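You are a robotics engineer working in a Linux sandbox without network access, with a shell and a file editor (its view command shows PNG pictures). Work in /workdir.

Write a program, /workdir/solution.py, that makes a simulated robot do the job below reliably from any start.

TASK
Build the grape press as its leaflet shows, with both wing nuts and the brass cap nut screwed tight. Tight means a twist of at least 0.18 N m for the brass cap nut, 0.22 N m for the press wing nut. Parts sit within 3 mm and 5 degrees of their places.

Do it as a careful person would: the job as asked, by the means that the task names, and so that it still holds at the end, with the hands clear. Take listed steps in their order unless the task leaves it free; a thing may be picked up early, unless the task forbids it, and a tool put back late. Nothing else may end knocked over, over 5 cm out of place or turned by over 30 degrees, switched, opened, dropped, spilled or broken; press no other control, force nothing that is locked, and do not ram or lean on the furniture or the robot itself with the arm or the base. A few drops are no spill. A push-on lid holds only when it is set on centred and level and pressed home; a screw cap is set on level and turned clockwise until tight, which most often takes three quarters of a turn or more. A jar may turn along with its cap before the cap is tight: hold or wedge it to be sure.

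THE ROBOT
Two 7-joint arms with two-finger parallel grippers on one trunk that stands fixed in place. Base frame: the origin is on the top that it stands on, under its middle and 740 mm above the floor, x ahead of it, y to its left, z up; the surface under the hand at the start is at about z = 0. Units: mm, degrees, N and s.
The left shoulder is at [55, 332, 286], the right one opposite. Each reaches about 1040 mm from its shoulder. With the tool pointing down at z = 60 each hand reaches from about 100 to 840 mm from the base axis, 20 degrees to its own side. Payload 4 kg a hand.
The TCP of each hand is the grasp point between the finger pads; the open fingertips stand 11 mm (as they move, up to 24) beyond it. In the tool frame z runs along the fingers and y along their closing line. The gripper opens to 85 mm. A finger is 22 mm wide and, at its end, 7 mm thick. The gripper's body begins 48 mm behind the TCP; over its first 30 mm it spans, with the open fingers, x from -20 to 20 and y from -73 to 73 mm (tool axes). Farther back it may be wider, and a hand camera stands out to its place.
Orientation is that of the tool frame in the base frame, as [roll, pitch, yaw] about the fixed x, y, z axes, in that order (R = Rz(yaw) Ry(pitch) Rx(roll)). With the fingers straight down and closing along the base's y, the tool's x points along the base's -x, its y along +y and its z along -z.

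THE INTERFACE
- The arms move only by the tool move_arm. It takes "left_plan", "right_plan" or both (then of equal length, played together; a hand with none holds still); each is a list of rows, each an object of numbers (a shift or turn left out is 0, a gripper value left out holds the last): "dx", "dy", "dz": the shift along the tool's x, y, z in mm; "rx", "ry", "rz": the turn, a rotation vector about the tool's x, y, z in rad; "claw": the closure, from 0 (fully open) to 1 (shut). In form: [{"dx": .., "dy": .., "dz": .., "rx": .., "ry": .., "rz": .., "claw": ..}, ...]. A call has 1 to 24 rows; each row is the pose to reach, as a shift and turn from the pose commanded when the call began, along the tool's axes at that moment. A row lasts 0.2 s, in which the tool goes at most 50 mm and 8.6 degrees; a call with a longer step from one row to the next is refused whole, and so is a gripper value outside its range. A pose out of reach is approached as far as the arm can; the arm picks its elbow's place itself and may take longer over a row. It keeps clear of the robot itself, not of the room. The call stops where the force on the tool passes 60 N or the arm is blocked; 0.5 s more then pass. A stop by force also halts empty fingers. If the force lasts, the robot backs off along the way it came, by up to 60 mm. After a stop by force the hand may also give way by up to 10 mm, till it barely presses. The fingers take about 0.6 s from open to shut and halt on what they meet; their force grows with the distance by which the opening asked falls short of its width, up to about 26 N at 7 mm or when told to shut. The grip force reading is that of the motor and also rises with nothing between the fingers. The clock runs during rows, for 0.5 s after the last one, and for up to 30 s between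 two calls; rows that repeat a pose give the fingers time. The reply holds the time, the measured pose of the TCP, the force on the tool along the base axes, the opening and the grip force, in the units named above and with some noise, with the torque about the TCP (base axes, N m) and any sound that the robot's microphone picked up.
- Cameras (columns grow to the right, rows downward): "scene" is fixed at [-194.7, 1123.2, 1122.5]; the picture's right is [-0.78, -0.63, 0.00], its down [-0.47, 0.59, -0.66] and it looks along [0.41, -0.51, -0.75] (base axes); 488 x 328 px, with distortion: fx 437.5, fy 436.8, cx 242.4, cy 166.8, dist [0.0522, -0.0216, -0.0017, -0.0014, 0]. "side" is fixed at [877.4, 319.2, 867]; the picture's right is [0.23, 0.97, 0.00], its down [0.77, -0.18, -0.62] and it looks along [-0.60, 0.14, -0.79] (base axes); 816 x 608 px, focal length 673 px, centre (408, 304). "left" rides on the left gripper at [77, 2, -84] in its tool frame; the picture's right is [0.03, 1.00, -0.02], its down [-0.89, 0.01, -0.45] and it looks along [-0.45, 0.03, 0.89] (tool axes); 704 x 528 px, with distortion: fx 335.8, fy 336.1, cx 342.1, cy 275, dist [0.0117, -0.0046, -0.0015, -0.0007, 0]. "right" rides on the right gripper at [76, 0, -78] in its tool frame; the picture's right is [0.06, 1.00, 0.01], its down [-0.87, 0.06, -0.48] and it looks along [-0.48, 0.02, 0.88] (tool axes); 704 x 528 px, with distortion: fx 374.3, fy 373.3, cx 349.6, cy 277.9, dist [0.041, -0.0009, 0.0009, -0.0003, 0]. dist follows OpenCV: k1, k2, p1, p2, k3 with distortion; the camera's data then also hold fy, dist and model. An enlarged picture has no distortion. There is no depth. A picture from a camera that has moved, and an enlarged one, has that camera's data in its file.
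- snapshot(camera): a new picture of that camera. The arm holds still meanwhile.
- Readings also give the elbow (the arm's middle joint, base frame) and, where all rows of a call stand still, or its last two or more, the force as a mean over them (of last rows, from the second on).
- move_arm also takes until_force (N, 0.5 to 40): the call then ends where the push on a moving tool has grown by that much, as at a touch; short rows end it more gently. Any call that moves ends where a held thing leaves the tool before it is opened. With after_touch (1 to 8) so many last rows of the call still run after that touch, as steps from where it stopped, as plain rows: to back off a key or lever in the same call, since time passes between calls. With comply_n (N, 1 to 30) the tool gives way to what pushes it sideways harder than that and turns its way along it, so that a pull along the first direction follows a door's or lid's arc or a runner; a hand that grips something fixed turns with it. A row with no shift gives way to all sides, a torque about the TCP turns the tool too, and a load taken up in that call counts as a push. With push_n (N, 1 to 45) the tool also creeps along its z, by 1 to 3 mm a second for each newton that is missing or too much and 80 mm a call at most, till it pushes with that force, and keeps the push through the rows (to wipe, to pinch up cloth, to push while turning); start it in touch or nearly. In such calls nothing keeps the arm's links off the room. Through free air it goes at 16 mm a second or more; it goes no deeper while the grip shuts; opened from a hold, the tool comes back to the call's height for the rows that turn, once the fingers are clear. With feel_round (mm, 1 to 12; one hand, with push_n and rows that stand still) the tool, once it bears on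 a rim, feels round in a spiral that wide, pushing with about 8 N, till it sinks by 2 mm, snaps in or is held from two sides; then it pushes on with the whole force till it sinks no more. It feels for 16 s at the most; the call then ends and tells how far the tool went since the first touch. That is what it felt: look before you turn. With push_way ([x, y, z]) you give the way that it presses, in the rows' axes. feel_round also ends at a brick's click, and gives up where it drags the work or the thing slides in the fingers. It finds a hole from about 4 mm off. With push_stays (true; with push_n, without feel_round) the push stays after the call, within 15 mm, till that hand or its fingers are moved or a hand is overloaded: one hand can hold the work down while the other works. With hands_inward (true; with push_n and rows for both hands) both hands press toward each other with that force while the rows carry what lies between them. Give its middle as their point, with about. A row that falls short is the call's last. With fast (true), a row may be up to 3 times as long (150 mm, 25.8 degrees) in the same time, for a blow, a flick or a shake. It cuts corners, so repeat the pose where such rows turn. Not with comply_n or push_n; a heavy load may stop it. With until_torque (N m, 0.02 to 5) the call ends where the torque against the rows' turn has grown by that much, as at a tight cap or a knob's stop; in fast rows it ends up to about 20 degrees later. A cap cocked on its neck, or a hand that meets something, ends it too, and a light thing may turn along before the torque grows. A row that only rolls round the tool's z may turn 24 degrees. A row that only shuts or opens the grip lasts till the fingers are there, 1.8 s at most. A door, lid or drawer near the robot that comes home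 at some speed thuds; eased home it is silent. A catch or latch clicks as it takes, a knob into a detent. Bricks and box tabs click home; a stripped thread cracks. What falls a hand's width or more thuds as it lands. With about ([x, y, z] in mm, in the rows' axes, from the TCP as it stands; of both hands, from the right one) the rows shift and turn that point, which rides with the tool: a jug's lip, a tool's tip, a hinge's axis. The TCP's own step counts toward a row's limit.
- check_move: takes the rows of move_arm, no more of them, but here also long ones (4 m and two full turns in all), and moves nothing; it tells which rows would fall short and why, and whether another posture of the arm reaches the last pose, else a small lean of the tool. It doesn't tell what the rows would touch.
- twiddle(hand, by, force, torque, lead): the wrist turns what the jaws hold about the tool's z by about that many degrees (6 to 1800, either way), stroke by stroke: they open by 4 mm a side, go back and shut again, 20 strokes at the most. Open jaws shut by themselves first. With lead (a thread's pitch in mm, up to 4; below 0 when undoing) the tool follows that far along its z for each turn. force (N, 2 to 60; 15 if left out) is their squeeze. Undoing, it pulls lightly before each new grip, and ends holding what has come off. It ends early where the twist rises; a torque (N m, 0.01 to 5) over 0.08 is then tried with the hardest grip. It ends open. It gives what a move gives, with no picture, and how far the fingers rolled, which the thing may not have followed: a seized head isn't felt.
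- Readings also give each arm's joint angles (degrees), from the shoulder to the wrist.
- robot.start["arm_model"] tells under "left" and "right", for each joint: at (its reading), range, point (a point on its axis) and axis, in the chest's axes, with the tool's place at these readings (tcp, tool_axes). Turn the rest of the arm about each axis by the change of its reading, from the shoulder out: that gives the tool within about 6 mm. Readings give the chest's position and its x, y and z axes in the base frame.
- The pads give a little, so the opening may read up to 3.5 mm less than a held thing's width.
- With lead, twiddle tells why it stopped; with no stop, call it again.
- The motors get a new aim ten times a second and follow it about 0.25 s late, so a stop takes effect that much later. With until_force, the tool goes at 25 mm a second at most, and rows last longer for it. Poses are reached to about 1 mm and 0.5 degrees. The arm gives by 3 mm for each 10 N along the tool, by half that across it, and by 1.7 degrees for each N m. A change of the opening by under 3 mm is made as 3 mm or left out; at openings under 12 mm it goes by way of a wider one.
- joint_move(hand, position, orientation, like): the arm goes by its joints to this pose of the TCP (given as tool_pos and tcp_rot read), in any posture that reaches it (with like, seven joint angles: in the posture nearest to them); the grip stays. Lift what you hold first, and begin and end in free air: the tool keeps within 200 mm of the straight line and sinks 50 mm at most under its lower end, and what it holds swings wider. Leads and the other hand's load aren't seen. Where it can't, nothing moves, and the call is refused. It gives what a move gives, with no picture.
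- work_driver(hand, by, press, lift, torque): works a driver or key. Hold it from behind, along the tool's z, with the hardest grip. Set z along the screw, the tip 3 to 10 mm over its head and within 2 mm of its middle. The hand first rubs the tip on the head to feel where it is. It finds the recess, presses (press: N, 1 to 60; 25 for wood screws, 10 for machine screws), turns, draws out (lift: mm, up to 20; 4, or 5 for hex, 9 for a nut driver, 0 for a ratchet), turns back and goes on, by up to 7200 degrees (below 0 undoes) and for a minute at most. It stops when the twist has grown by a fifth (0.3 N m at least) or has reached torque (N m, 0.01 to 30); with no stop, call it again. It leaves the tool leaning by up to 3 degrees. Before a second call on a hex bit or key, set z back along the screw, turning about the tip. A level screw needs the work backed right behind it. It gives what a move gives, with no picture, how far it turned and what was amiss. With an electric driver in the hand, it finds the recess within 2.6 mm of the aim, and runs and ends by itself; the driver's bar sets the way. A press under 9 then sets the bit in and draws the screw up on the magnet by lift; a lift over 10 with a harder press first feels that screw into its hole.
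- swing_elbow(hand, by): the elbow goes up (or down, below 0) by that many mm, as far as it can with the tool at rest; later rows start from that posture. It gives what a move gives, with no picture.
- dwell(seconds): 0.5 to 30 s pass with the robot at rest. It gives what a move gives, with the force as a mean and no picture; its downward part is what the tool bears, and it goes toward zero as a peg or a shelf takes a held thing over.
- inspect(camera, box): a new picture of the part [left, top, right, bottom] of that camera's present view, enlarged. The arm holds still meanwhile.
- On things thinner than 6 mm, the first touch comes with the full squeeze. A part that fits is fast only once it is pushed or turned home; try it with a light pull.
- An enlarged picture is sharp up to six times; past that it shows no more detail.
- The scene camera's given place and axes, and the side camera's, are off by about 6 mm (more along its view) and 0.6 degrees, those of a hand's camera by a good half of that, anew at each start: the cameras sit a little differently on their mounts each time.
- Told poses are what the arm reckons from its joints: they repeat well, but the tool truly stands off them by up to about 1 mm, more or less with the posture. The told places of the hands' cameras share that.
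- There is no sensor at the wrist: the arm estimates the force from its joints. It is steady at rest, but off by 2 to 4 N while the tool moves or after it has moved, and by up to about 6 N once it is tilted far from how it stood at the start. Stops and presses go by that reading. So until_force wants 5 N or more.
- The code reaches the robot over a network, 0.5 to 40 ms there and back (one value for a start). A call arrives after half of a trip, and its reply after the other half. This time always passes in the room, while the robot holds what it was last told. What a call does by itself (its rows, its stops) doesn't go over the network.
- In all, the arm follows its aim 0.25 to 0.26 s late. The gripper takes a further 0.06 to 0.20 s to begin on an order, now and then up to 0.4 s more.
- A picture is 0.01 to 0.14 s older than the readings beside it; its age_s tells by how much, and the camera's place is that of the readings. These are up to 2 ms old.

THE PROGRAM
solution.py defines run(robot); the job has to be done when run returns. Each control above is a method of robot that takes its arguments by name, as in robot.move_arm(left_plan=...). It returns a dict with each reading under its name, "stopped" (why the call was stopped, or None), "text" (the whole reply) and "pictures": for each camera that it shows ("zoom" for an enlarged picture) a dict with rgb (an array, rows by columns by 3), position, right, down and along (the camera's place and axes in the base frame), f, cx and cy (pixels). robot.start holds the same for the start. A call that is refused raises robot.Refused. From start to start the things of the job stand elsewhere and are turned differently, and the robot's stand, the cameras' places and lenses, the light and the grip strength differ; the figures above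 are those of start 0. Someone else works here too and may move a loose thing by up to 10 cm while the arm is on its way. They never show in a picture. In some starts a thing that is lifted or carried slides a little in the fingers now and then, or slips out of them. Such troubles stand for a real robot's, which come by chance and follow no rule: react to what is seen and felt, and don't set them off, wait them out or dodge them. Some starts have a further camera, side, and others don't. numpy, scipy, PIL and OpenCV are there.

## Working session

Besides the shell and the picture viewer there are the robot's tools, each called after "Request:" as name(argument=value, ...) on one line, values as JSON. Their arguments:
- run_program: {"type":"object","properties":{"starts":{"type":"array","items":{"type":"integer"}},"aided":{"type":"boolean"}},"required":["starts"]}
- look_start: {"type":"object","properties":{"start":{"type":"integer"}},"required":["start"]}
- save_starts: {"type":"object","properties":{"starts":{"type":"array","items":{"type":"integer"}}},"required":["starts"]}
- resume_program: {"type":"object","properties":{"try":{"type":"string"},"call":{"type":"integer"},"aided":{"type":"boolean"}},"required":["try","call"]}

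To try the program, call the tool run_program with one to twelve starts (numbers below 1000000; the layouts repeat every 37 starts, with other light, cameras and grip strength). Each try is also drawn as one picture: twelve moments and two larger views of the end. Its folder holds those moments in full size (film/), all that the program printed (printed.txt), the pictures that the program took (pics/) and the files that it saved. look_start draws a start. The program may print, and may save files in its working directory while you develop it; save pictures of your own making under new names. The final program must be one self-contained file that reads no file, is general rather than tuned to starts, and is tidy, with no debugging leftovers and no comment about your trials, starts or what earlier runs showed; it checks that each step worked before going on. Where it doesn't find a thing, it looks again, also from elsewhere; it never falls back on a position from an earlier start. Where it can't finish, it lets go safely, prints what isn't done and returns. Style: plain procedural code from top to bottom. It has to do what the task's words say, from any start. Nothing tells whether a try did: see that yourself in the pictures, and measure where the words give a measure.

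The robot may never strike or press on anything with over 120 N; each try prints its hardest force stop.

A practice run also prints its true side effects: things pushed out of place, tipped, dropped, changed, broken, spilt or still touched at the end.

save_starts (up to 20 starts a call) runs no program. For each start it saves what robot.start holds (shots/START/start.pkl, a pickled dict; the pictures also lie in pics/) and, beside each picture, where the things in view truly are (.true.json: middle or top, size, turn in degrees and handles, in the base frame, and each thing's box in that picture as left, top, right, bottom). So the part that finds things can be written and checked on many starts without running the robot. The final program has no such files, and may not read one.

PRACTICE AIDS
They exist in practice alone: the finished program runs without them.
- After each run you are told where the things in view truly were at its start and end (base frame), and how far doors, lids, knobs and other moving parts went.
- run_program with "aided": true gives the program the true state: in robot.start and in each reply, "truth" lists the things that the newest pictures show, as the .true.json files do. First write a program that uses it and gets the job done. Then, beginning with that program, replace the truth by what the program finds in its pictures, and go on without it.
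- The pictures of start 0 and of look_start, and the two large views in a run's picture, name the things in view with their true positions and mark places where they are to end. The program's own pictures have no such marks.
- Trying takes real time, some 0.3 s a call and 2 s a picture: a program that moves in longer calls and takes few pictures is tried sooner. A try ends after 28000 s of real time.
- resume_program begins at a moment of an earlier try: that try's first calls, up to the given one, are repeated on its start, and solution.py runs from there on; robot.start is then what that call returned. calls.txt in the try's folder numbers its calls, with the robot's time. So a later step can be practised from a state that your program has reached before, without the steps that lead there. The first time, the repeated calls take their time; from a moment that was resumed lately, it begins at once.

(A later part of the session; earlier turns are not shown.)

```bash
cd /workdir && cat src/a_geom.py src/b_shapes.py src/c_parts.py src/d_arms.py
```

```text
"""Builds the grape press: strainer, ten staves, hoop, crossbar, washers, wing nuts, handle, cap nut.

Things are found and measured by fitting edge models to the pictures of the hand cameras.
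Poses are 4 x 4 matrices in the base frame; lengths are in mm and angles in degrees.
"""
import contextlib
import functools
import itertools
import re
from types import SimpleNamespace as Record

import cv2
import numpy as np
from numpy.linalg import inv, norm
from scipy import fft
from scipy.optimize import least_squares
from scipy.spatial import ConvexHull, KDTree
from scipy.spatial.transform import Rotation


# ---------------------------------------------------------------- poses

def shift(x=0.0, y=0.0, z=0.0):
    pose = np.eye(4)
    pose[:3, 3] = x, y, z
    return pose


def turn(x=0.0, y=0.0, z=0.0):
    """The turn by a rotation vector."""
    pose = np.eye(4)
    pose[:3, :3] = cv2.Rodrigues(np.radians(np.array([x, y, z], float)))[0]
    return pose


def apply(pose, points):
    return np.asarray(points, float) @ pose[:3, :3].T + pose[:3, 3]


def turn_of(pose):
    return Rotation.from_matrix(pose[:3, :3]).as_rotvec(degrees=True)


def yaw_of(pose):
    return np.degrees(np.arctan2(pose[1, 0], pose[0, 0]))


def lean_of(pose):
    return np.degrees(np.arccos(np.clip(pose[2, 2], -1, 1)))


def is_fallen(pose):
    return bool(lean_of(pose) > 20)


def is_near(a, b, distance, angle):
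    return norm((a - b)[:3, 3]) < distance and norm(turn_of(inv(a) @ b)) < angle


def wrap(angle, period=360):
    return (angle + period / 2) % period - period / 2


def swing(a, b):
    """The smallest turn that takes direction a to direction b, as a rotation vector."""
    axis = np.cross(a, b) + (1e-9, 0, 0)
    return axis / norm(axis) * np.degrees(np.arctan2(norm(axis), np.dot(a, b)))


def nudged(pose, step):
    """The pose, shifted and turned along its own axes."""
    return pose @ shift(*step[:3]) @ turn(*step[3:6])


def level_steps(pose, sizes):
    """Six steps along a pose's own axes, which shift and turn it by these sizes along the level axes nearest to them."""
    return np.diag(np.maximum(sizes, 1e-3)) @ np.kron(np.eye(2), turn(*swing(pose[2, :3], (0, 0, 1)))[:3, :3])


# ---------------------------------------------------------------- shapes

def block(corners, pose=np.eye(4)):
    """A convex solid: its face planes and its edges."""
    corners = apply(pose, corners)
    hull = ConvexHull(corners)
    edges = []
    for face, others in enumerate(hull.neighbors):
        for other in others[others > face]:
            if hull.equations[face, :3] @ hull.equations[other, :3] < 0.99:
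                edges.append(corners[np.intersect1d(hull.simplices[face], hull.simplices[other])])
    return Record(planes=np.unique(hull.equations.round(5), axis=0), edges=edges, profile=None)


def loft(*levels, pose=np.eye(4)):
    """A convex solid through the rectangles (x0, x1, y0, y1, z)."""
    return block([(x, y, z) for x0, x1, y0, y1, z in levels for x in (x0, x1) for y in (y0, y1)], pose)


def box(x0, x1, y0, y1, z0, z1, pose=np.eye(4)):
    return loft((x0, x1, y0, y1, z0), (x0, x1, y0, y1, z1), pose=pose)


def lathe(*profile, x=0.0, y=0.0, smooth=()):
    """An upright solid of revolution through the points (radius, z); the smooth ones show no edge."""
    return Record(profile=np.array(profile, float), centre=np.array([x, y, 0.0]), smooth=smooth)


def shape(solids, spacing):
    """Solids with points along their edges, and the edges' directions there."""
    points, ways = [], []
    for solid in solids:
        if solid.profile is None:
            for a, b in solid.edges:
                count = int(norm(b - a) / spacing + 0.5)
                points += [a + (b - a) * (i + 0.5) / count for i in range(count)]
                ways += [(b - a) / norm(b - a)] * count
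            continue
        for index, (radius, z) in enumerate(solid.profile):
            if radius > 0 and index not in solid.smooth:
                for a in np.linspace(0, 2 * np.pi, max(int(2 * np.pi * radius / spacing), min(int(5 * radius), 24)), False):
                    points.append(solid.centre + (radius * np.cos(a), radius * np.sin(a), z))
                    ways.append((-np.sin(a), np.cos(a), 0))
    points = np.array(points)
    return Record(solids=solids, spacing=spacing, points=points, ways=np.array(ways),
                  footprint=ConvexHull(points[:, :2]).equations,
                  bounds=box(*np.array([points.min(0) - 1, points.max(0) + 1]).T.ravel()))


def outline(form, eye):
    """The edge points of a shape and the points on the contours of its round solids, seen from eye."""
    points, ways = [form.points], [form.ways]
    for solid in form.solids:
        if solid.profile is None:
            continue
        x, y, z = eye - solid.centre
        for (r0, z0), (r1, z1) in zip(solid.profile, solid.profile[1:]):
            count = int(abs(z1 - z0) / form.spacing + 0.5)
            cosine = (r0 + (r1 - r0) * (z - z0) / (z1 - z0)) / (np.hypot(x, y) + 1e-9) if count else 1
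            if abs(cosine) < 1:
                for a in np.arctan2(y, x) + np.arccos(cosine) * np.array([-1, 1]):
                    low, high = (solid.centre + (r * np.cos(a), r * np.sin(a), h) for r, h in ((r0, z0), (r1, z1)))
                    points.append(low + np.outer((np.arange(count) + 0.5) / count, high - low))
                    ways.append(np.tile((high - low) / norm(high - low), (count, 1)))
    return np.vstack(points), np.vstack(ways)


def hides(solid, points, eye):
    """Which of the points lie behind the solid, seen from eye."""
    ray = eye - points
    length = norm(ray, axis=1, keepdims=True)
    ray = ray / length
    with np.errstate(all="ignore"):
        if solid.profile is None:
            rate = ray @ solid.planes[:, :3].T + 1e-12
            meet = -(points @ solid.planes[:, :3].T + solid.planes[:, 3] + 0.05) / rate
            enter = np.where(rate < 0, meet, 0).max(1)
            return enter < np.where(rate > 0, meet, length).min(1)
        x, y, z = (points - solid.centre).T[:, :, None]
        u, v, w = ray.T[:, :, None]
        (r0, z0), (dr, dz) = solid.profile[:-1].T, np.diff(solid.profile, axis=0).T
        dz = np.where(dz == 0, 1e-3, dz)
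        radius, growth = r0 + dr * (z - z0) / dz, dr * w / dz
        a, b, c = u * u + v * v - growth ** 2, x * u + y * v - radius * growth, x * x + y * y - radius ** 2
        hidden = np.zeros(len(points), bool)
        for sign in (-1, 1):
            meet = (-b + sign * np.sqrt(b * b - a * c)) / a
            share = (z + meet * w - z0) / dz
            hidden |= ((meet > 0.3) & (meet < length) & (share >= 0) & (share <= 1)).any(1)
        return hidden


def hidden_by(bodies, points, eye):
    """Which of the points lie behind one of the bodies, each a shape with its pose and size."""
    hidden = np.zeros(len(points), bool)
    for form, placing in bodies:
        back = inv(placing)
        local, local_eye = apply(back, points), apply(back, eye)
        open_ = np.flatnonzero(~hidden & hides(form.bounds, local, local_eye))
        for solid in form.solids:
            if len(open_):
                behind = hides(solid, local[open_], local_eye)
                hidden[open_[behind]] = True
                open_ = open_[~behind]
    return hidden



# ---------------------------------------------------------------- the parts, at their nominal size

POST = 102
SLOT_RADIUS = 58.1
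FLOOR = 30
STUD_PITCH, SPINDLE_PITCH = 1.5, 1.0


def base_shape():
    solids = [lathe((0, 27), (87, 27), (87, 42), (84, 42), (84, FLOOR), (0, FLOOR))]
    for slot in range(10):
        at = turn(z=36 * slot)
        solids += [loft((63.5, 67.5, -20.6, 20.6, FLOOR), (63.5, 67.5, -20.6, 20.6, 47), (65.5, 67.5, -20.6, 20.6, 50), pose=at),
                   loft((49.8, 52.7, -11, 11, FLOOR), (49.8, 52.7, -11, 11, 47), (49.8, 50.7, -11, 11, 50), pose=at),
                   block([(x, side * y, z) for x, y in ((54.7, 2.56), (64.7, 5.7)) for side in (-1, 1) for z in (FLOOR, 50)],
                         at @ turn(z=18))]
    for side in (-1, 1):
        solids += [lathe((8, 42), (8, 158.8), (6.8, 160), (4.8, 160), (4.8, 193.3), (4, 195), (0, 195), x=side * POST),
                   box(side * 86, side * 115, -13.5, 13.5, 25, 42)]
    return shape(solids, 4)


def rack_shape():
    solids = [box(-60, 60, -105, 105, 0, 9.5)]
    for row in range(-2, 3):
        solids += [box(-55, 55, side * 6, side * 12.6, 9.5, 31.5, shift(y=42 * row)) for side in (-1, 1)]
        solids += [box(x0, x1, -6, 6, 9.5, 31.5, shift(y=42 * row)) for x0, x1 in ((-55, -48.8), (-17.3, 17.3), (48.8, 55))]
    return shape(solids, 4)


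def stave_solid(pose=np.eye(4)):
    return loft((-11.5, 11.5, -2.5, 2.5, 0), (-14, 14, -5, 5, 4.2), (-14, 14, -5, 5, 95.8), (-11.5, 11.5, -2.5, 2.5, 100), pose=pose)


def hoop_shape():
    return shape([lathe((69.5, 0), (68.2, 15), (53, 15), (53, 13), (65.2, 13), (68.5, 0)),
                  box(-12, 12, 58.3, 62.7, 15, 32.4), box(-12, 12, -62.7, -58.3, 15, 32.4)], 3)


def crossbar_shape():
    return shape([lathe((0, 0), (47, 0), (47, 4.5), (8, 14), (8, 41), (18, 41), (18, 65), (17, 66), (8, 66), (8, 78), (0, 78)),
                  box(-118, 118, -13, 13, 44, 60),
                  loft((-4.5, 4.5, -4.5, 4.5, 78), (-4.5, 4.5, -4.5, 4.5, 89.3), (-2.6, 2.6, -2.6, 2.6, 92)),
                  lathe((2.8, 92), (2.8, 100), (2, 101), (0, 101)),
                  lathe((5.85, 60.1), (0, 60.1), x=POST), lathe((5.85, 60.1), (0, 60.1), x=-POST)], 3)


def handle_shape():
    solids = []
    for side in (-1, 1):
        solids += [box(side * 5.3, side * 44, -8.7, 8.7, 0, 14), box(-5.3, 5.3, side * 5.3, side * 8.7, 0, 14),
                   lathe((11, 0), (11, 13), (10, 13.9), (0, 13.9), x=side * 50)]
    return shape(solids, 2)


def ring(radius, height):
    return lathe((5.4, 0), (radius, 0), (radius, height), (6.2, height), (5.4, height - 0.8), (5.4, 0), smooth=(5,))


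def wing_nut_shape():
    wing = (8.5, 1.8), (18, 4.6), (24, 14), (22, 22.6), (15.2, 22.6), (8.5, 10.5)
    return shape([ring(11, 11)] + [block([(side * x, y, z) for x, z in wing for y in (-1.9, 1.9)]) for side in (-1, 1)], 1.5)


RACK_SEATS = [shift(33 * side, 42 * row, 10) for row in range(-2, 3) for side in (-1, 1)]
SHAPES = {
    "base": base_shape(),
    "rack": rack_shape(),
    "full rack": shape(rack_shape().solids + [stave_solid(seat) for seat in RACK_SEATS], 4),
    "stave": shape([stave_solid()], 2),
    "strainer": shape([lathe((45, 0), (47.1, 2), (47.1, 3), (46.1, 4), (6.9, 4), (6.9, 22.9), (5.8, 24), (0, 24), smooth=(0,))], 3),
    "hoop": hoop_shape(),
    "crossbar": crossbar_shape(),
    "washer": shape([ring(12.5, 8)], 1.5),
    "wing nut": wing_nut_shape(),
    "handle": handle_shape(),
    "cap nut": shape([lathe((0, 0.1), (3.9, 0), (13, 0), (13, 13), (10.4, 15.7), (5.9, 18.1), (1, 19), (0, 19), smooth=(4, 5))], 1.5),
}


def grip(centre, width, room, yaws=(0, 180)):
    """A place to take a part: its width there, how far below it the fingertips may go, and the tool's yaws."""
    return Record(centre=np.array(centre, float), width=width, room=room, yaws=yaws)


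def kind(radius, period, cell, sure, grips=(), **facts):
    """What is known about a kind of part.

    period: the turn that leaves it unchanged        lookalike: the turn that leaves it almost unchanged
    cell: the grid to seek it on                     sure: the score of a true sighting
    lead: how far it slides to its seat              hover: how high over its seat it is looked at
    host: what shows where that seat is              reversible: whether it is the same upside down
    falls: its leans and rolls when fallen over      props: those when it is propped up on something
    push: the force that brings it home              rescues: further grips for when it has fallen over"""
    usual = dict(lookalike=0, lead=0, hover=85, push=12, host="base", reversible=False, falls=[], props=[], rescues=[])
    return Record(radius=radius, period=period, cell=cell, sure=sure, grips=grips, **usual | facts)


def stave_grips(*heights):
    return [grip((0, 0, z), width, 14, yaws) for z in heights for width, yaws in ((10, (0, 180)), (28, (90, 270)))]


ANY_YAW = range(10, 360, 20)
PARTS = {
    "base": kind(115, 180, 3, 0.25, lookalike=36),
    "full rack": kind(120, 180, 2.5, 0.25),
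    "crossbar": kind(118, 180, 3, 0.26, [grip((0, 0, 56), 36, 14)], lead=35,
                     falls=[(115.6, -3), (115.6, 3)], rescues=[grip((0, 0, 27.5), 16, 14, (90, 270))]),
    "hoop": kind(70, 180, 2, 0.45, [grip((0, side * 60.5, 26), 5, 9.5) for side in (-1, 1)], lead=13, lookalike=12),
    "strainer": kind(47, 0, 2, 0.45, [grip((0, 0, 15), 14, 9, ANY_YAW)], lead=20),
    "handle": kind(61, 180, 2, 0.3, [grip((0, 0, 9), 17.4, 6.5)], lead=23, push=20, host="crossbar", reversible=True,
                   falls=[(90, 0)], rescues=[grip((x, 0, 9), 17.4, 6.5) for x in (-28, 28)]),
    "wing nut": kind(24, 180, 1.2, 0.25, [grip((0, 0, 7), 22, 4.5), grip((0, 0, 15), 48, 12, (90, 270))], lead=11,
                     host="washer", falls=[(124, 0)], props=[(90, 0), (90, 20), (90, -20)]),
    "washer": kind(12.5, 0, 1.2, 0.4, [grip((0, 0, 6), 25, 4.2, ANY_YAW)], lead=19, reversible=True, falls=[(90, 0)]),
    "cap nut": kind(13, 0, 1.2, 0.4, [grip((0, 0, 8), 26, 5.5, ANY_YAW)], lead=9, host="crossbar", falls=[(90, 0), (180, 0)]),
    "stave": kind(14, 180, 1.2, 0.33, stave_grips(86), lead=21, hover=145, reversible=True, rescues=stave_grips(20, 35, 50, 65),
                  falls=[(90, 0), (90, 90)], props=[(60, 0), (30, 0), (15, 0), (15, 90)]),
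}

# ---------------------------------------------------------------- the arms

SIDE = {"left": 1, "right": -1}
SHOULDER = {hand: np.array([60, 330 * side, 285.7]) for hand, side in SIDE.items()}
UPPER_ARM, FOREARM, WRIST_TO_TCP = 420.8, 314.4, 309.5
DOWN = turn(x=180)
TRAVEL_HEIGHT = 360
MAST_BEARING = -97
WRIST_SOLIDS = [box(-40, 40, -40, 40, -350, -100), box(38, 103, -20, 20, -125, -76), box(-62, -34, -25, 25, -124, -84),
                box(0, 79, -47, 47, -170, -138)]
CAMERA_CORNER = (103, 0, -76)
COLUMNS = shape([lathe(*[(57, z) for z in range(0, 750, 15)], x=60, y=330 * side) for side in SIDE.values()]
                + [lathe(*[(60, z) for z in range(0, 101, 20)])]
                + [lathe((28, z), (28, z + 15), x=10 - z / 4) for z in range(100, 700, 30)], 12)


def fingertip(width):
    """How far the fingertips stand beyond the TCP at an opening."""
    return np.sqrt(57 ** 2 - (width / 2 - 6) ** 2) - 33


@functools.cache
def fingers(width):
    """The shape of the palm and the fingers in the tool frame."""
    y, tip = width / 2, fingertip(width)
    solids = [box(-20, 20, -45, 45, -102, -48)]
    for side in (turn(), turn(z=180)):
        solids += [box(-11, 11, y, y + 7.5, tip - 38, tip, side), box(-8, 8, y + 7, y + 14.5, tip - 40, tip - 6, side),
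                   loft((-14, 14, y + 1, y + 17, tip - 38), (-14, 14, y, y + 32, tip - 47), (-20, 20, y, 74, -62),
                        (-20, 20, y, 70, -98), pose=side)]
    return shape(solids, 20)


def opening(job, hand):
    return job.reading[hand + "_grip_width"]


def tool_pose(job, hand):
    pose = shift(*job.reading[hand + "_tool_pos"])
    pose[:3, :3] = Rotation.from_euler("xyz", job.reading[hand + "_tcp_rot"], degrees=True).as_matrix()
    return pose


def posture(hand, pose):
    """The elbow's bend, the forearm's roll, the wrist's bend and the hand's roll at a tool pose."""
    x, y, z = apply(pose, (0, 0, -WRIST_TO_TCP)) - SHOULDER[hand]
    elbow = np.arccos(np.clip((x * x + y * y + z * z - UPPER_ARM ** 2 - FOREARM ** 2) / (2 * UPPER_ARM * FOREARM), -1, 1))
    slope = np.arctan2(np.hypot(x, y), z) + np.arctan2(UPPER_ARM * np.sin(elbow), FOREARM + UPPER_ARM * np.cos(elbow))
    axes = turn(y=-np.degrees(slope)) @ turn(z=-np.degrees(np.arctan2(y, x))) @ pose
    return np.degrees([elbow, np.arctan2(axes[1, 2], axes[0, 2]), np.arccos(axes[2, 2]), np.arctan2(-axes[2, 1], axes[2, 0])])


def leeway(hand, pose, most_roll=158):
    """The angle that is left to the nearest joint limit; it is negative out of reach."""
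    elbow, forearm, wrist, roll = posture(hand, pose)
    return min(elbow - 14, 142 - elbow, 100 - abs(forearm), wrist - 14, 114 - wrist, most_roll - abs(roll))


def to_polar(hand, pose, roll=None):
    """A tool pose as bearing and distance from the shoulder, height, two leans and twist."""
    x, y = pose[:2, 3] - SHOULDER[hand][:2]
    bearing = np.degrees(np.arctan2(y, x))
    axes = turn(z=-bearing) @ pose
    lean = swing((0, 0, -1), axes[:3, 2])
    roll = posture(hand, pose)[3] if roll is None else roll
    return np.array([bearing, np.hypot(x, y), pose[2, 3], *lean[:2], wrap(yaw_of(turn(*-lean) @ axes) + roll) - roll])


def from_polar(hand, polar):
    bearing, distance, height, lean_x, lean_y, twist = polar
    return shift(*SHOULDER[hand][:2]) @ turn(z=bearing) @ shift(distance, 0, height) @ turn(lean_x, lean_y) @ turn(z=twist) @ DOWN


def raised(hand, polar, height):
    """The polar pose lifted to a height: upright at the top, within reach and clear of the robot."""
    if polar[2] > height - 5:
        return polar
    share = np.clip((height - 150) / (TRAVEL_HEIGHT - 150), 0, 1)
    x, y = from_polar(hand, polar)[:2, 3] - SHOULDER[hand][:2]
    if y * SIDE[hand] < -150:
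        x += share * max(0, 175 - x)
    distance = np.hypot(x, y)
    polar = np.array([np.degrees(np.arctan2(y, x)), distance + share * max(0, 200 - distance), height,
                      *polar[3:5] * (1 - share), np.clip(polar[5], -155 - 25 * (1 - share), 155 + 25 * (1 - share))])
    while polar[1] > 400 and (np.array([-1, 0, 1, 0]) * posture(hand, from_polar(hand, polar)) > [-16, 0, 113, 0]).any():
        polar[1] -= 5
    return polar


def route(job, hand, goal):
    """The legs of the way to the goal, each a list of tool poses: up if need be, across, and down if need be."""
    start = to_polar(hand, tool_pose(job, hand), job.reading[hand + "_joint angles"][6] * SIDE[hand])
    end = to_polar(hand, goal)
    heights = np.linspace(150, TRAVEL_HEIGHT, 5)
    up, down = ([polar] + [raised(hand, polar, height) for height in heights] for polar in (start, end))
    middle = (up[-1] + down[-1]) / 2
    sweep = abs(up[-1][0] - down[-1][0])
    bulge = max(middle[1] * np.cos(np.radians(sweep / 2)), min(7 * sweep, 330)) - middle[1]
    across = [up[-1] + (down[-1] - up[-1]) * t + np.array([0, 4 * t * (1 - t) * bulge, 0, 0, 0, 0]) for t in np.linspace(0, 1, 13)]
    for polar in across[1:-1]:
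        polar[1] = min(polar[1], 200 + 17 * max(0, polar[0] * SIDE[hand] - MAST_BEARING))
    return [paced([from_polar(hand, polar) for a, b in zip(leg, leg[1:]) for polar in np.linspace(a, b, int(norm(a - b)) + 2)])
            for leg in (up, across, down[::-1]) if norm(leg[0] - leg[-1]) > 0]


def line(start, goal):
    step = inv(start) @ goal
    return [nudged(start, np.r_[step[:3, 3], turn_of(step)] * t) for t in np.linspace(0, 1, 200)]


def paced(path, stride=40):
    """A finely spaced path thinned out to one pose for each row."""
    steps = [inv(a) @ b for a, b in zip(path, path[1:])]
    done = np.cumsum([0] + [max(norm(step[:3, 3]) / stride, norm(turn_of(step)) / 6.5) + 1e-6 for step in steps])
    marks = np.linspace(0, done[-1], int(done[-1]) + 2)[1:]
    return [path[round(index)] for index in np.interp(marks, done, range(len(path)))]


def rows_from(origin, poses):
    steps = [inv(origin) @ pose for pose in poses]
    return [dict(zip(("dx", "dy", "dz", "rx", "ry", "rz"), np.r_[step[:3, 3], np.radians(turn_of(step))].round(5).tolist()))
            for step in steps]


def send(job, hand, rows, **options):
    """Plays the rows and tells whether they ran to their end."""
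    job.reading = job.robot.move_arm(**{hand + "_plan": rows}, **options)
    return not job.reading["stopped"]


def follow(job, hand, poses, **options):
    """Goes through the poses, one for each row, and tells whether nothing stopped the tool or kept it from the last."""
    if not is_near(tool_pose(job, hand), poses[0], 49, 8.5):
        poses = paced(line(tool_pose(job, hand), poses[0])) + poses[1:]
    origins = [tool_pose(job, hand), *poses]
    if not all(send(job, hand, rows_from(origins[first], poses[first:first + 24]), **options) for first in range(0, len(poses), 24)):
        return False
    return "out of reach" not in job.reading["text"] or is_near(tool_pose(job, hand), poses[-1], 2, 1.5)


def straighten(job, hand):
    """Brings the elbow back over the line from the shoulder to the wrist, once it has drifted far from there."""
    if abs(job.reading[hand + "_joint angles"][2]) < 65:
        return
    x, y, _ = apply(tool_pose(job, hand), (0, 0, -WRIST_TO_TCP)) - SHOULDER[hand]
    elbow, _, wrist, roll = posture(hand, tool_pose(job, hand)).tolist()
    with contextlib.suppress(job.robot.Refused):
        job.reading = job.robot.joint_move(
            hand=hand, position=job.reading[hand + "_tool_pos"], orientation=job.reading[hand + "_tcp_rot"],
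            like=[-SIDE[hand] * float(np.degrees(np.arctan2(y, x))), 20, 0, elbow, 0, wrist, SIDE[hand] * roll])


def travel(job, hand, goal):
    """Goes up, across and down to the goal, and tells whether the tool got there."""
    for _ in range(2):
        for leg in route(job, hand, goal):
            if tool_pose(job, hand)[2, 3] > TRAVEL_HEIGHT - 40:
                straighten(job, hand)
            if not follow(job, hand, leg):
                break
        else:
            return True
        if job.reading["stopped"]:
            break
    return False


def move(job, hand, goal, stride=40, **options):
    return follow(job, hand, paced(line(tool_pose(job, hand), goal), stride), **options)


def set_opening(job, hand, width):
    send(job, hand, [{"claw": float(np.clip(1 - width / 85, 0, 1))}])


def park(job, hand):
    rest = from_polar(hand, (72 * SIDE[hand], 350, 400, 0, 0, 0))
    if norm((tool_pose(job, hand) - rest)[:3, 3]) > 30:
        travel(job, hand, rest)


def visit(job, hand, goal):
    """Takes one hand to the goal, with the other one out of its way."""
    park(job, "left" if hand == "right" else "right")
    job.hand = hand
    return travel(job, hand, goal)
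```

```bash
cd /workdir && cat src/e_vision.py
```

```text
# ---------------------------------------------------------------- pictures

def camera_pose(shot):
    pose = shift(*shot["position"])
    pose[:3, :3] = Rotation.from_matrix(np.transpose([shot["right"], shot["down"], shot["along"]])).as_matrix()
    return pose


def project(picture, points):
    local = apply(inv(picture.pose), points)
    return picture.centre + picture.focal * local[..., :2] / np.maximum(local[..., 2:], 1)


def on_plane(picture, pixel, height):
    """The point of a level plane that a pixel shows."""
    ray = picture.pose[:3, :3] @ (*(pixel - picture.centre) / picture.focal, 1)
    return picture.pose[:3, 3] + ray * (height - picture.pose[2, 3]) / ray[2]


def inside(picture, pixels, margin):
    return ((pixels > margin) & (pixels < np.array(picture.image.shape[1::-1]) - 1 - margin)).all(-1)


def plan_view(picture, image, corner, cell, counts):
    """An image of the picture's size laid onto the level plane through corner, and where it covers it."""
    lens = np.array([[picture.focal, 0, picture.centre[0]], [0, picture.focal, picture.centre[1]], [0, 0, 1]])
    mapping = lens @ (inv(picture.pose) @ shift(*corner))[:3, [0, 1, 3]] @ np.diag([cell, cell, 1])
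    flags = cv2.INTER_LINEAR | cv2.WARP_INVERSE_MAP
    covered = cv2.warpPerspective(np.ones(image.shape[:2], np.uint8), mapping, counts, flags=flags)
    return (cv2.warpPerspective(image, mapping, counts, flags=flags, borderMode=cv2.BORDER_REPLICATE),
            cv2.erode(covered, np.ones((3, 3))))


def edge_field(image):
    """For each pixel, the squared colour gradient as a complex number with twice the gradient's angle."""
    gradient = cv2.Sobel(image, -1, 1, 0, scale=1 / 8) + 1j * cv2.Sobel(image, -1, 0, 1, scale=1 / 8)
    return np.einsum("ijk,ijk->ij", gradient, gradient)


def sized(job, pose):
    return pose @ np.diag([job.size, job.size, job.size, 1])


def middle_of(job, name, pose):
    return apply(sized(job, pose), SHAPES[name].points.mean(0))


def scan(job, picture, name, guess, reach, yaws, cell, count):
    """The poses at the height of the guess, and within reach of it, where the picture has most of a part's edges."""
    form = SHAPES[name]
    rest = sized(job, shift(*-guess[:3, 3]) @ guess)
    points, ways = apply(rest, form.points), form.ways @ guess[:3, :3].T
    eyes = [apply(turn(z=angle), (170, 0, 500)) for angle in range(10, 360, 60)]
    weights = sum(~hidden_by([(form, rest)], points, eye) for eye in eyes) * (abs(ways[:, 2]) < 0.35)
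    radius = norm(points[:, :2], axis=1).max() + 2 * cell
    side = fft.next_fast_len(int(2 * (reach + radius) / cell) + 1)
    corner = guess[:3, 3] - (side // 2 * cell, side // 2 * cell, 0)
    image = cv2.GaussianBlur(picture.image, (0, 0), 0.5 * cell * picture.focal / norm((picture.pose - guess)[:3, 3]))
    levels, left = [], weights.copy()
    while len(levels) < 4 and left.sum() > 0.1 * weights.sum():
        near = abs(points[:, 2] - np.unique(points[:, 2].round())[:, None]) < 1.5 * cell
        chosen = near[np.argmax(near @ left)] & (left > 0)
        view, covered = plan_view(picture, image, corner + (0, 0, points[chosen, 2].mean()), cell, (side, side))
        field = edge_field(view)
        strength = abs(field)
        field *= covered / (strength + cv2.blur(strength, (7, 7)) + 1e-4)
        levels.append((chosen, fft.fft2(field)))
        left[chosen] = 0
    best, best_yaw = np.zeros((2, side, side), np.float32)
    for yaw in yaws:
        spin = np.exp(1j * np.radians(yaw))
        total = 0
        for chosen, spectrum in levels:
            places = points[chosen] @ (1, 1j, 0) * spin / cell
            template = np.zeros((side, side), np.complex64)
            np.add.at(template, (places.imag.round().astype(int), places.real.round().astype(int)),
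                      -weights[chosen] * (ways[chosen] @ (1, 1j, 0) * spin) ** 2)
            total = total + spectrum * fft.fft2(template).conj()
        match = fft.ifft2(total).real
        best_yaw[match > best] = yaw
        best = np.maximum(best, match)
    rows, columns = np.nonzero((best == cv2.dilate(best, np.ones((7, 7)))) & (best > 0))
    peaks = [(row, column) for row, column in zip(rows, columns) if max(abs(row - side // 2), abs(column - side // 2)) * cell <= reach]
    return [shift(*corner + (column * cell, row * cell, 0)) @ turn(z=best_yaw[row, column]) @ shift(*-guess[:3, 3]) @ guess
            for row, column in sorted(peaks, key=lambda peak: -best[peak])[:count]]


def slide_into_place(job, picture, name, poses, reach):
    """Shifts each pose, level and by up to reach, to where the picture has most of the part's edges."""
    form, eye = SHAPES[name], picture.pose[:3, 3]
    strength = picture.edges[..., 2]
    field = picture.edges[..., :2] / (strength + cv2.blur(strength, (9, 9)) + picture.grain)[..., None]
    field = np.complex64(cv2.GaussianBlur(field, (0, 0), 1.5)[::3, ::3] @ (1, 1j))
    cells = int(reach * picture.focal / eye[2] / 3) + 1
    windows = np.lib.stride_tricks.sliding_window_view(np.pad(field, 3 * cells), (2 * cells + 1,) * 2)
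    for pose in poses:
        placing, middle = sized(job, pose), middle_of(job, name, pose)
        points, ways = outline(form, apply(inv(placing), eye))
        facing = np.flatnonzero(~hidden_by([(form, placing)], apply(placing, points), eye))[::2]
        pixels, ahead = (project(picture, apply(placing, ends[facing])) for ends in (points, points + ways))
        tangents = (ahead - pixels) @ (1, -1j) + 1e-9
        columns, rows = np.clip(np.int32(pixels / 3 + 0.5) + 2 * cells, 0, np.array(windows.shape[1::-1]) - 1).T
        match = np.tensordot(np.complex64(-tangents ** 2 / abs(tangents)), windows[rows, columns], 1).real
        offset = 3 * (np.array(np.unravel_index(match.argmax(), match.shape))[::-1] - cells)
        found = on_plane(picture, project(picture, middle) + offset, middle[2])
        yield Record(pose=shift(*found - middle) @ pose, score=match.max() / np.sqrt(abs(tangents).sum()))


def edges_across(picture, pixels, normals, reach):
    """The places and the weights of the picture's edges along each normal."""
    steps = np.arange(-reach - 1, reach + 2)
    spots = pixels[:, None] + steps[:, None] * normals[:, None]
    tangents = normals[:, None, ::-1] * (-1, 1)
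    samples = sum(cv2.remap(picture.edges, np.float32(spots + along * tangents), None, cv2.INTER_LINEAR) for along in (-2, 0, 2)) / 3
    doubled = (normals @ (1, 1j))[:, None] ** 2
    across = np.maximum(samples[..., 0] * doubled.real + samples[..., 1] * doubled.imag, 0)
    before, here, after = np.sqrt([across[:, :-2], across[:, 1:-1], across[:, 2:]])
    peak = (here > before) & (here >= after)
    return (steps[1:-1] + peak * 0.5 * (before - after) / np.minimum(before - 2 * here + after, -1e-9),
            peak * (across / (samples[..., 2] + picture.grain))[:, 1:-1] ** 2)


def edges_in_view(job, picture, name, pose, screens):
    """The points and the directions of a part's edges that a picture can show, and their share of all that face it."""
    form, placing, eye = SHAPES[name], sized(job, pose), picture.pose[:3, 3]
    points, ways = outline(form, apply(inv(placing), eye))
    places = apply(placing, points)
    facing = ~hidden_by([(form, placing)], places, eye)
    seen = facing & inside(picture, project(picture, places), 4)
    seen[seen] = ~hidden_by([picture.fingers, *screens], places[seen], eye)
    return Record(picture=picture, points=points[seen], ways=ways[seen], share=seen.sum() / max(facing.sum(), 1))


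def edge_matches(job, view, pose, reach):
    """For each edge point: its normal, its length and how it moves with the pose, and the picture's edges near it."""
    pixels = project(view.picture, apply(sized(job, pose), view.points))
    tangents = (project(view.picture, apply(sized(job, pose), view.points + view.ways / 10)) - pixels) * 10
    lengths = norm(tangents, axis=1) + 1e-12
    normals = tangents[:, ::-1] * (-1, 1) / lengths[:, None]
    slopes = [((project(view.picture, apply(sized(job, nudged(pose, step)), view.points)) - pixels) * normals).sum(1) * 100
              for step in np.eye(6) / 100]
    return normals, lengths, np.transpose(slopes), *edges_across(view.picture, pixels, normals, reach)


def fit(job, pictures, name, guess, spread, slack, screens=()):
    """Fits a part's edges to the pictures': its pose, how well its edges match and what share of them is in view.

    spread: how far the pose may be from the guess along and about level axes; slack: how far the edges may be;
    screens: the bodies that may hide it."""
    stiffness = inv(level_steps(guess, spread).T @ level_steps(guess, spread))
    pixels_per_mm = pictures[0].focal / norm((pictures[0].pose - guess)[:3, 3])
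    finest = max(1.0, 0.25 * min(len(pictures), 2) * pixels_per_mm)
    pose, moved = guess, np.zeros(6)
    for stage, blur in enumerate([*np.geomspace(max(slack * pixels_per_mm, finest), finest, 6), finest]):
        if stage in (0, 4):
            views = [edges_in_view(job, picture, name, pose, screens) for picture in pictures]
            views = [view for view in views if len(view.points) >= 12]
            if not views:
                return Record(pose=guess, score=0.0, share=0.0)
        matches = [edge_matches(job, view, pose, int(3 * blur) + 1) for view in views]
        normals, lengths, slopes, offsets, weights = map(np.concatenate, zip(*matches))
        worth, step = np.minimum(lengths / pixels_per_mm, 1), np.zeros(6)
        for _ in range(5):
            pull = weights * np.exp(-0.5 * ((offsets - (slopes @ step)[:, None]) / blur) ** 2)
            trust = 0.3 * worth / (pull.sum(1) + 0.3) / blur ** 2
            step = np.linalg.solve(slopes.T @ (slopes * (trust * pull.sum(1))[:, None]) + stiffness,
                                   slopes.T @ (trust * (pull * offsets).sum(1)) - stiffness @ moved)
        pose, moved = nudged(pose, step), moved + step
    bearings = np.array([(np.cos(a), np.sin(a)) for a in np.arange(8) * np.pi / 8])
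    owners = np.repeat(np.eye(len(views)), [len(view.points) for view in views], axis=1)
    votes = owners[:, None] * worth * (0.05 + (bearings @ normals.T) ** 4)
    return Record(pose=pose, score=(votes @ pull.max(1) / votes.sum(2)).min(1).mean(),
                  share=sum(view.share for view in views) / len(pictures))


def best_of(sightings):
    return max(sightings, key=lambda sighting: sighting.score)


def fit_round(job, pictures, name, guess, spread, screens=()):
    """The best of the fits that begin all round a guess, as a single one may settle on the wrong edges."""
    steps = [side * step for step in level_steps(guess, spread) for side in (-1, 1) if norm(step) > 0.9]
    return best_of([fit(job, pictures, name, guess, spread, slack, screens) for slack in (0.8, 2)]
                   + [fit(job, pictures, name, nudged(guess, step), spread, 1, screens) for step in steps])


def locate(job, picture, name, guess, reach, turning, spread, count=3, screens=()):
    """Sightings of a part that is shifted and turned from the guess by up to so much, the best first."""
    part = PARTS[name]
    cell = part.cell if reach > 40 else part.cell / 2
    pitch = np.degrees(2.5 * cell / part.radius)
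    steps = int(min(turning, part.period / 2) / pitch + 0.5)
    poses = scan(job, picture, name, guess, reach, np.arange(-steps, steps + 1) * pitch, cell, count)
    sightings = [fit(job, [picture], name, pose, spread, cell, screens) for pose in poses or [guess]]
    sightings.sort(key=lambda sighting: -sighting.score)
    if part.lookalike and turning > part.lookalike and sightings[0].score > part.sure / 2:
        turned = [fit(job, [picture], name, sightings[0].pose @ turn(z=yaw), spread, cell, screens)
                  for yaw in range(0, part.period, part.lookalike)]
        sightings[0] = best_of(turned)
    return sightings


def take_picture(job, hand, frame):
    shot = job.robot.inspect(camera=hand, box=[int(edge) for edge in frame])["pictures"]["zoom"]
    image = cv2.GaussianBlur(np.log(np.float32(shot["rgb"]) + 20), (0, 0), 0.8)
    field = edge_field(image)
    tool = camera_pose(shot) @ inv(job.cameras[hand].told)
    return Record(tool=tool, pose=tool @ job.cameras[hand].mount, focal=shot["f"], centre=np.array([shot["cx"], shot["cy"]]),
                  image=image, edges=np.dstack([field.real, field.imag, abs(field)]), grain=4 * np.median(abs(field)) + 2e-5,
                  frame=frame, fingers=(fingers(round(opening(job, hand))), tool))


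def seen_at(job, hand, tool, points):
    """Where points show in a hand camera's whole view, as shares of its width and height."""
    camera = job.cameras[hand]
    return project(Record(pose=tool @ camera.mount, focal=camera.focal, centre=camera.centre), points) / camera.frame


def look(job, hand, point, radius):
    """An enlarged picture of what lies within a radius of a point."""
    camera, tool = job.cameras[hand], tool_pose(job, hand)
    depth = apply(inv(tool @ camera.mount), point)[2]
    half = np.clip(camera.focal * radius / max(depth, 1) / camera.frame[1], 1 / 12, 1 / 2)
    middle = np.clip(seen_at(job, hand, tool, point), half, 1 - half)
    return take_picture(job, hand, np.r_[(middle - half) * camera.frame, (middle + half) * camera.frame])
```

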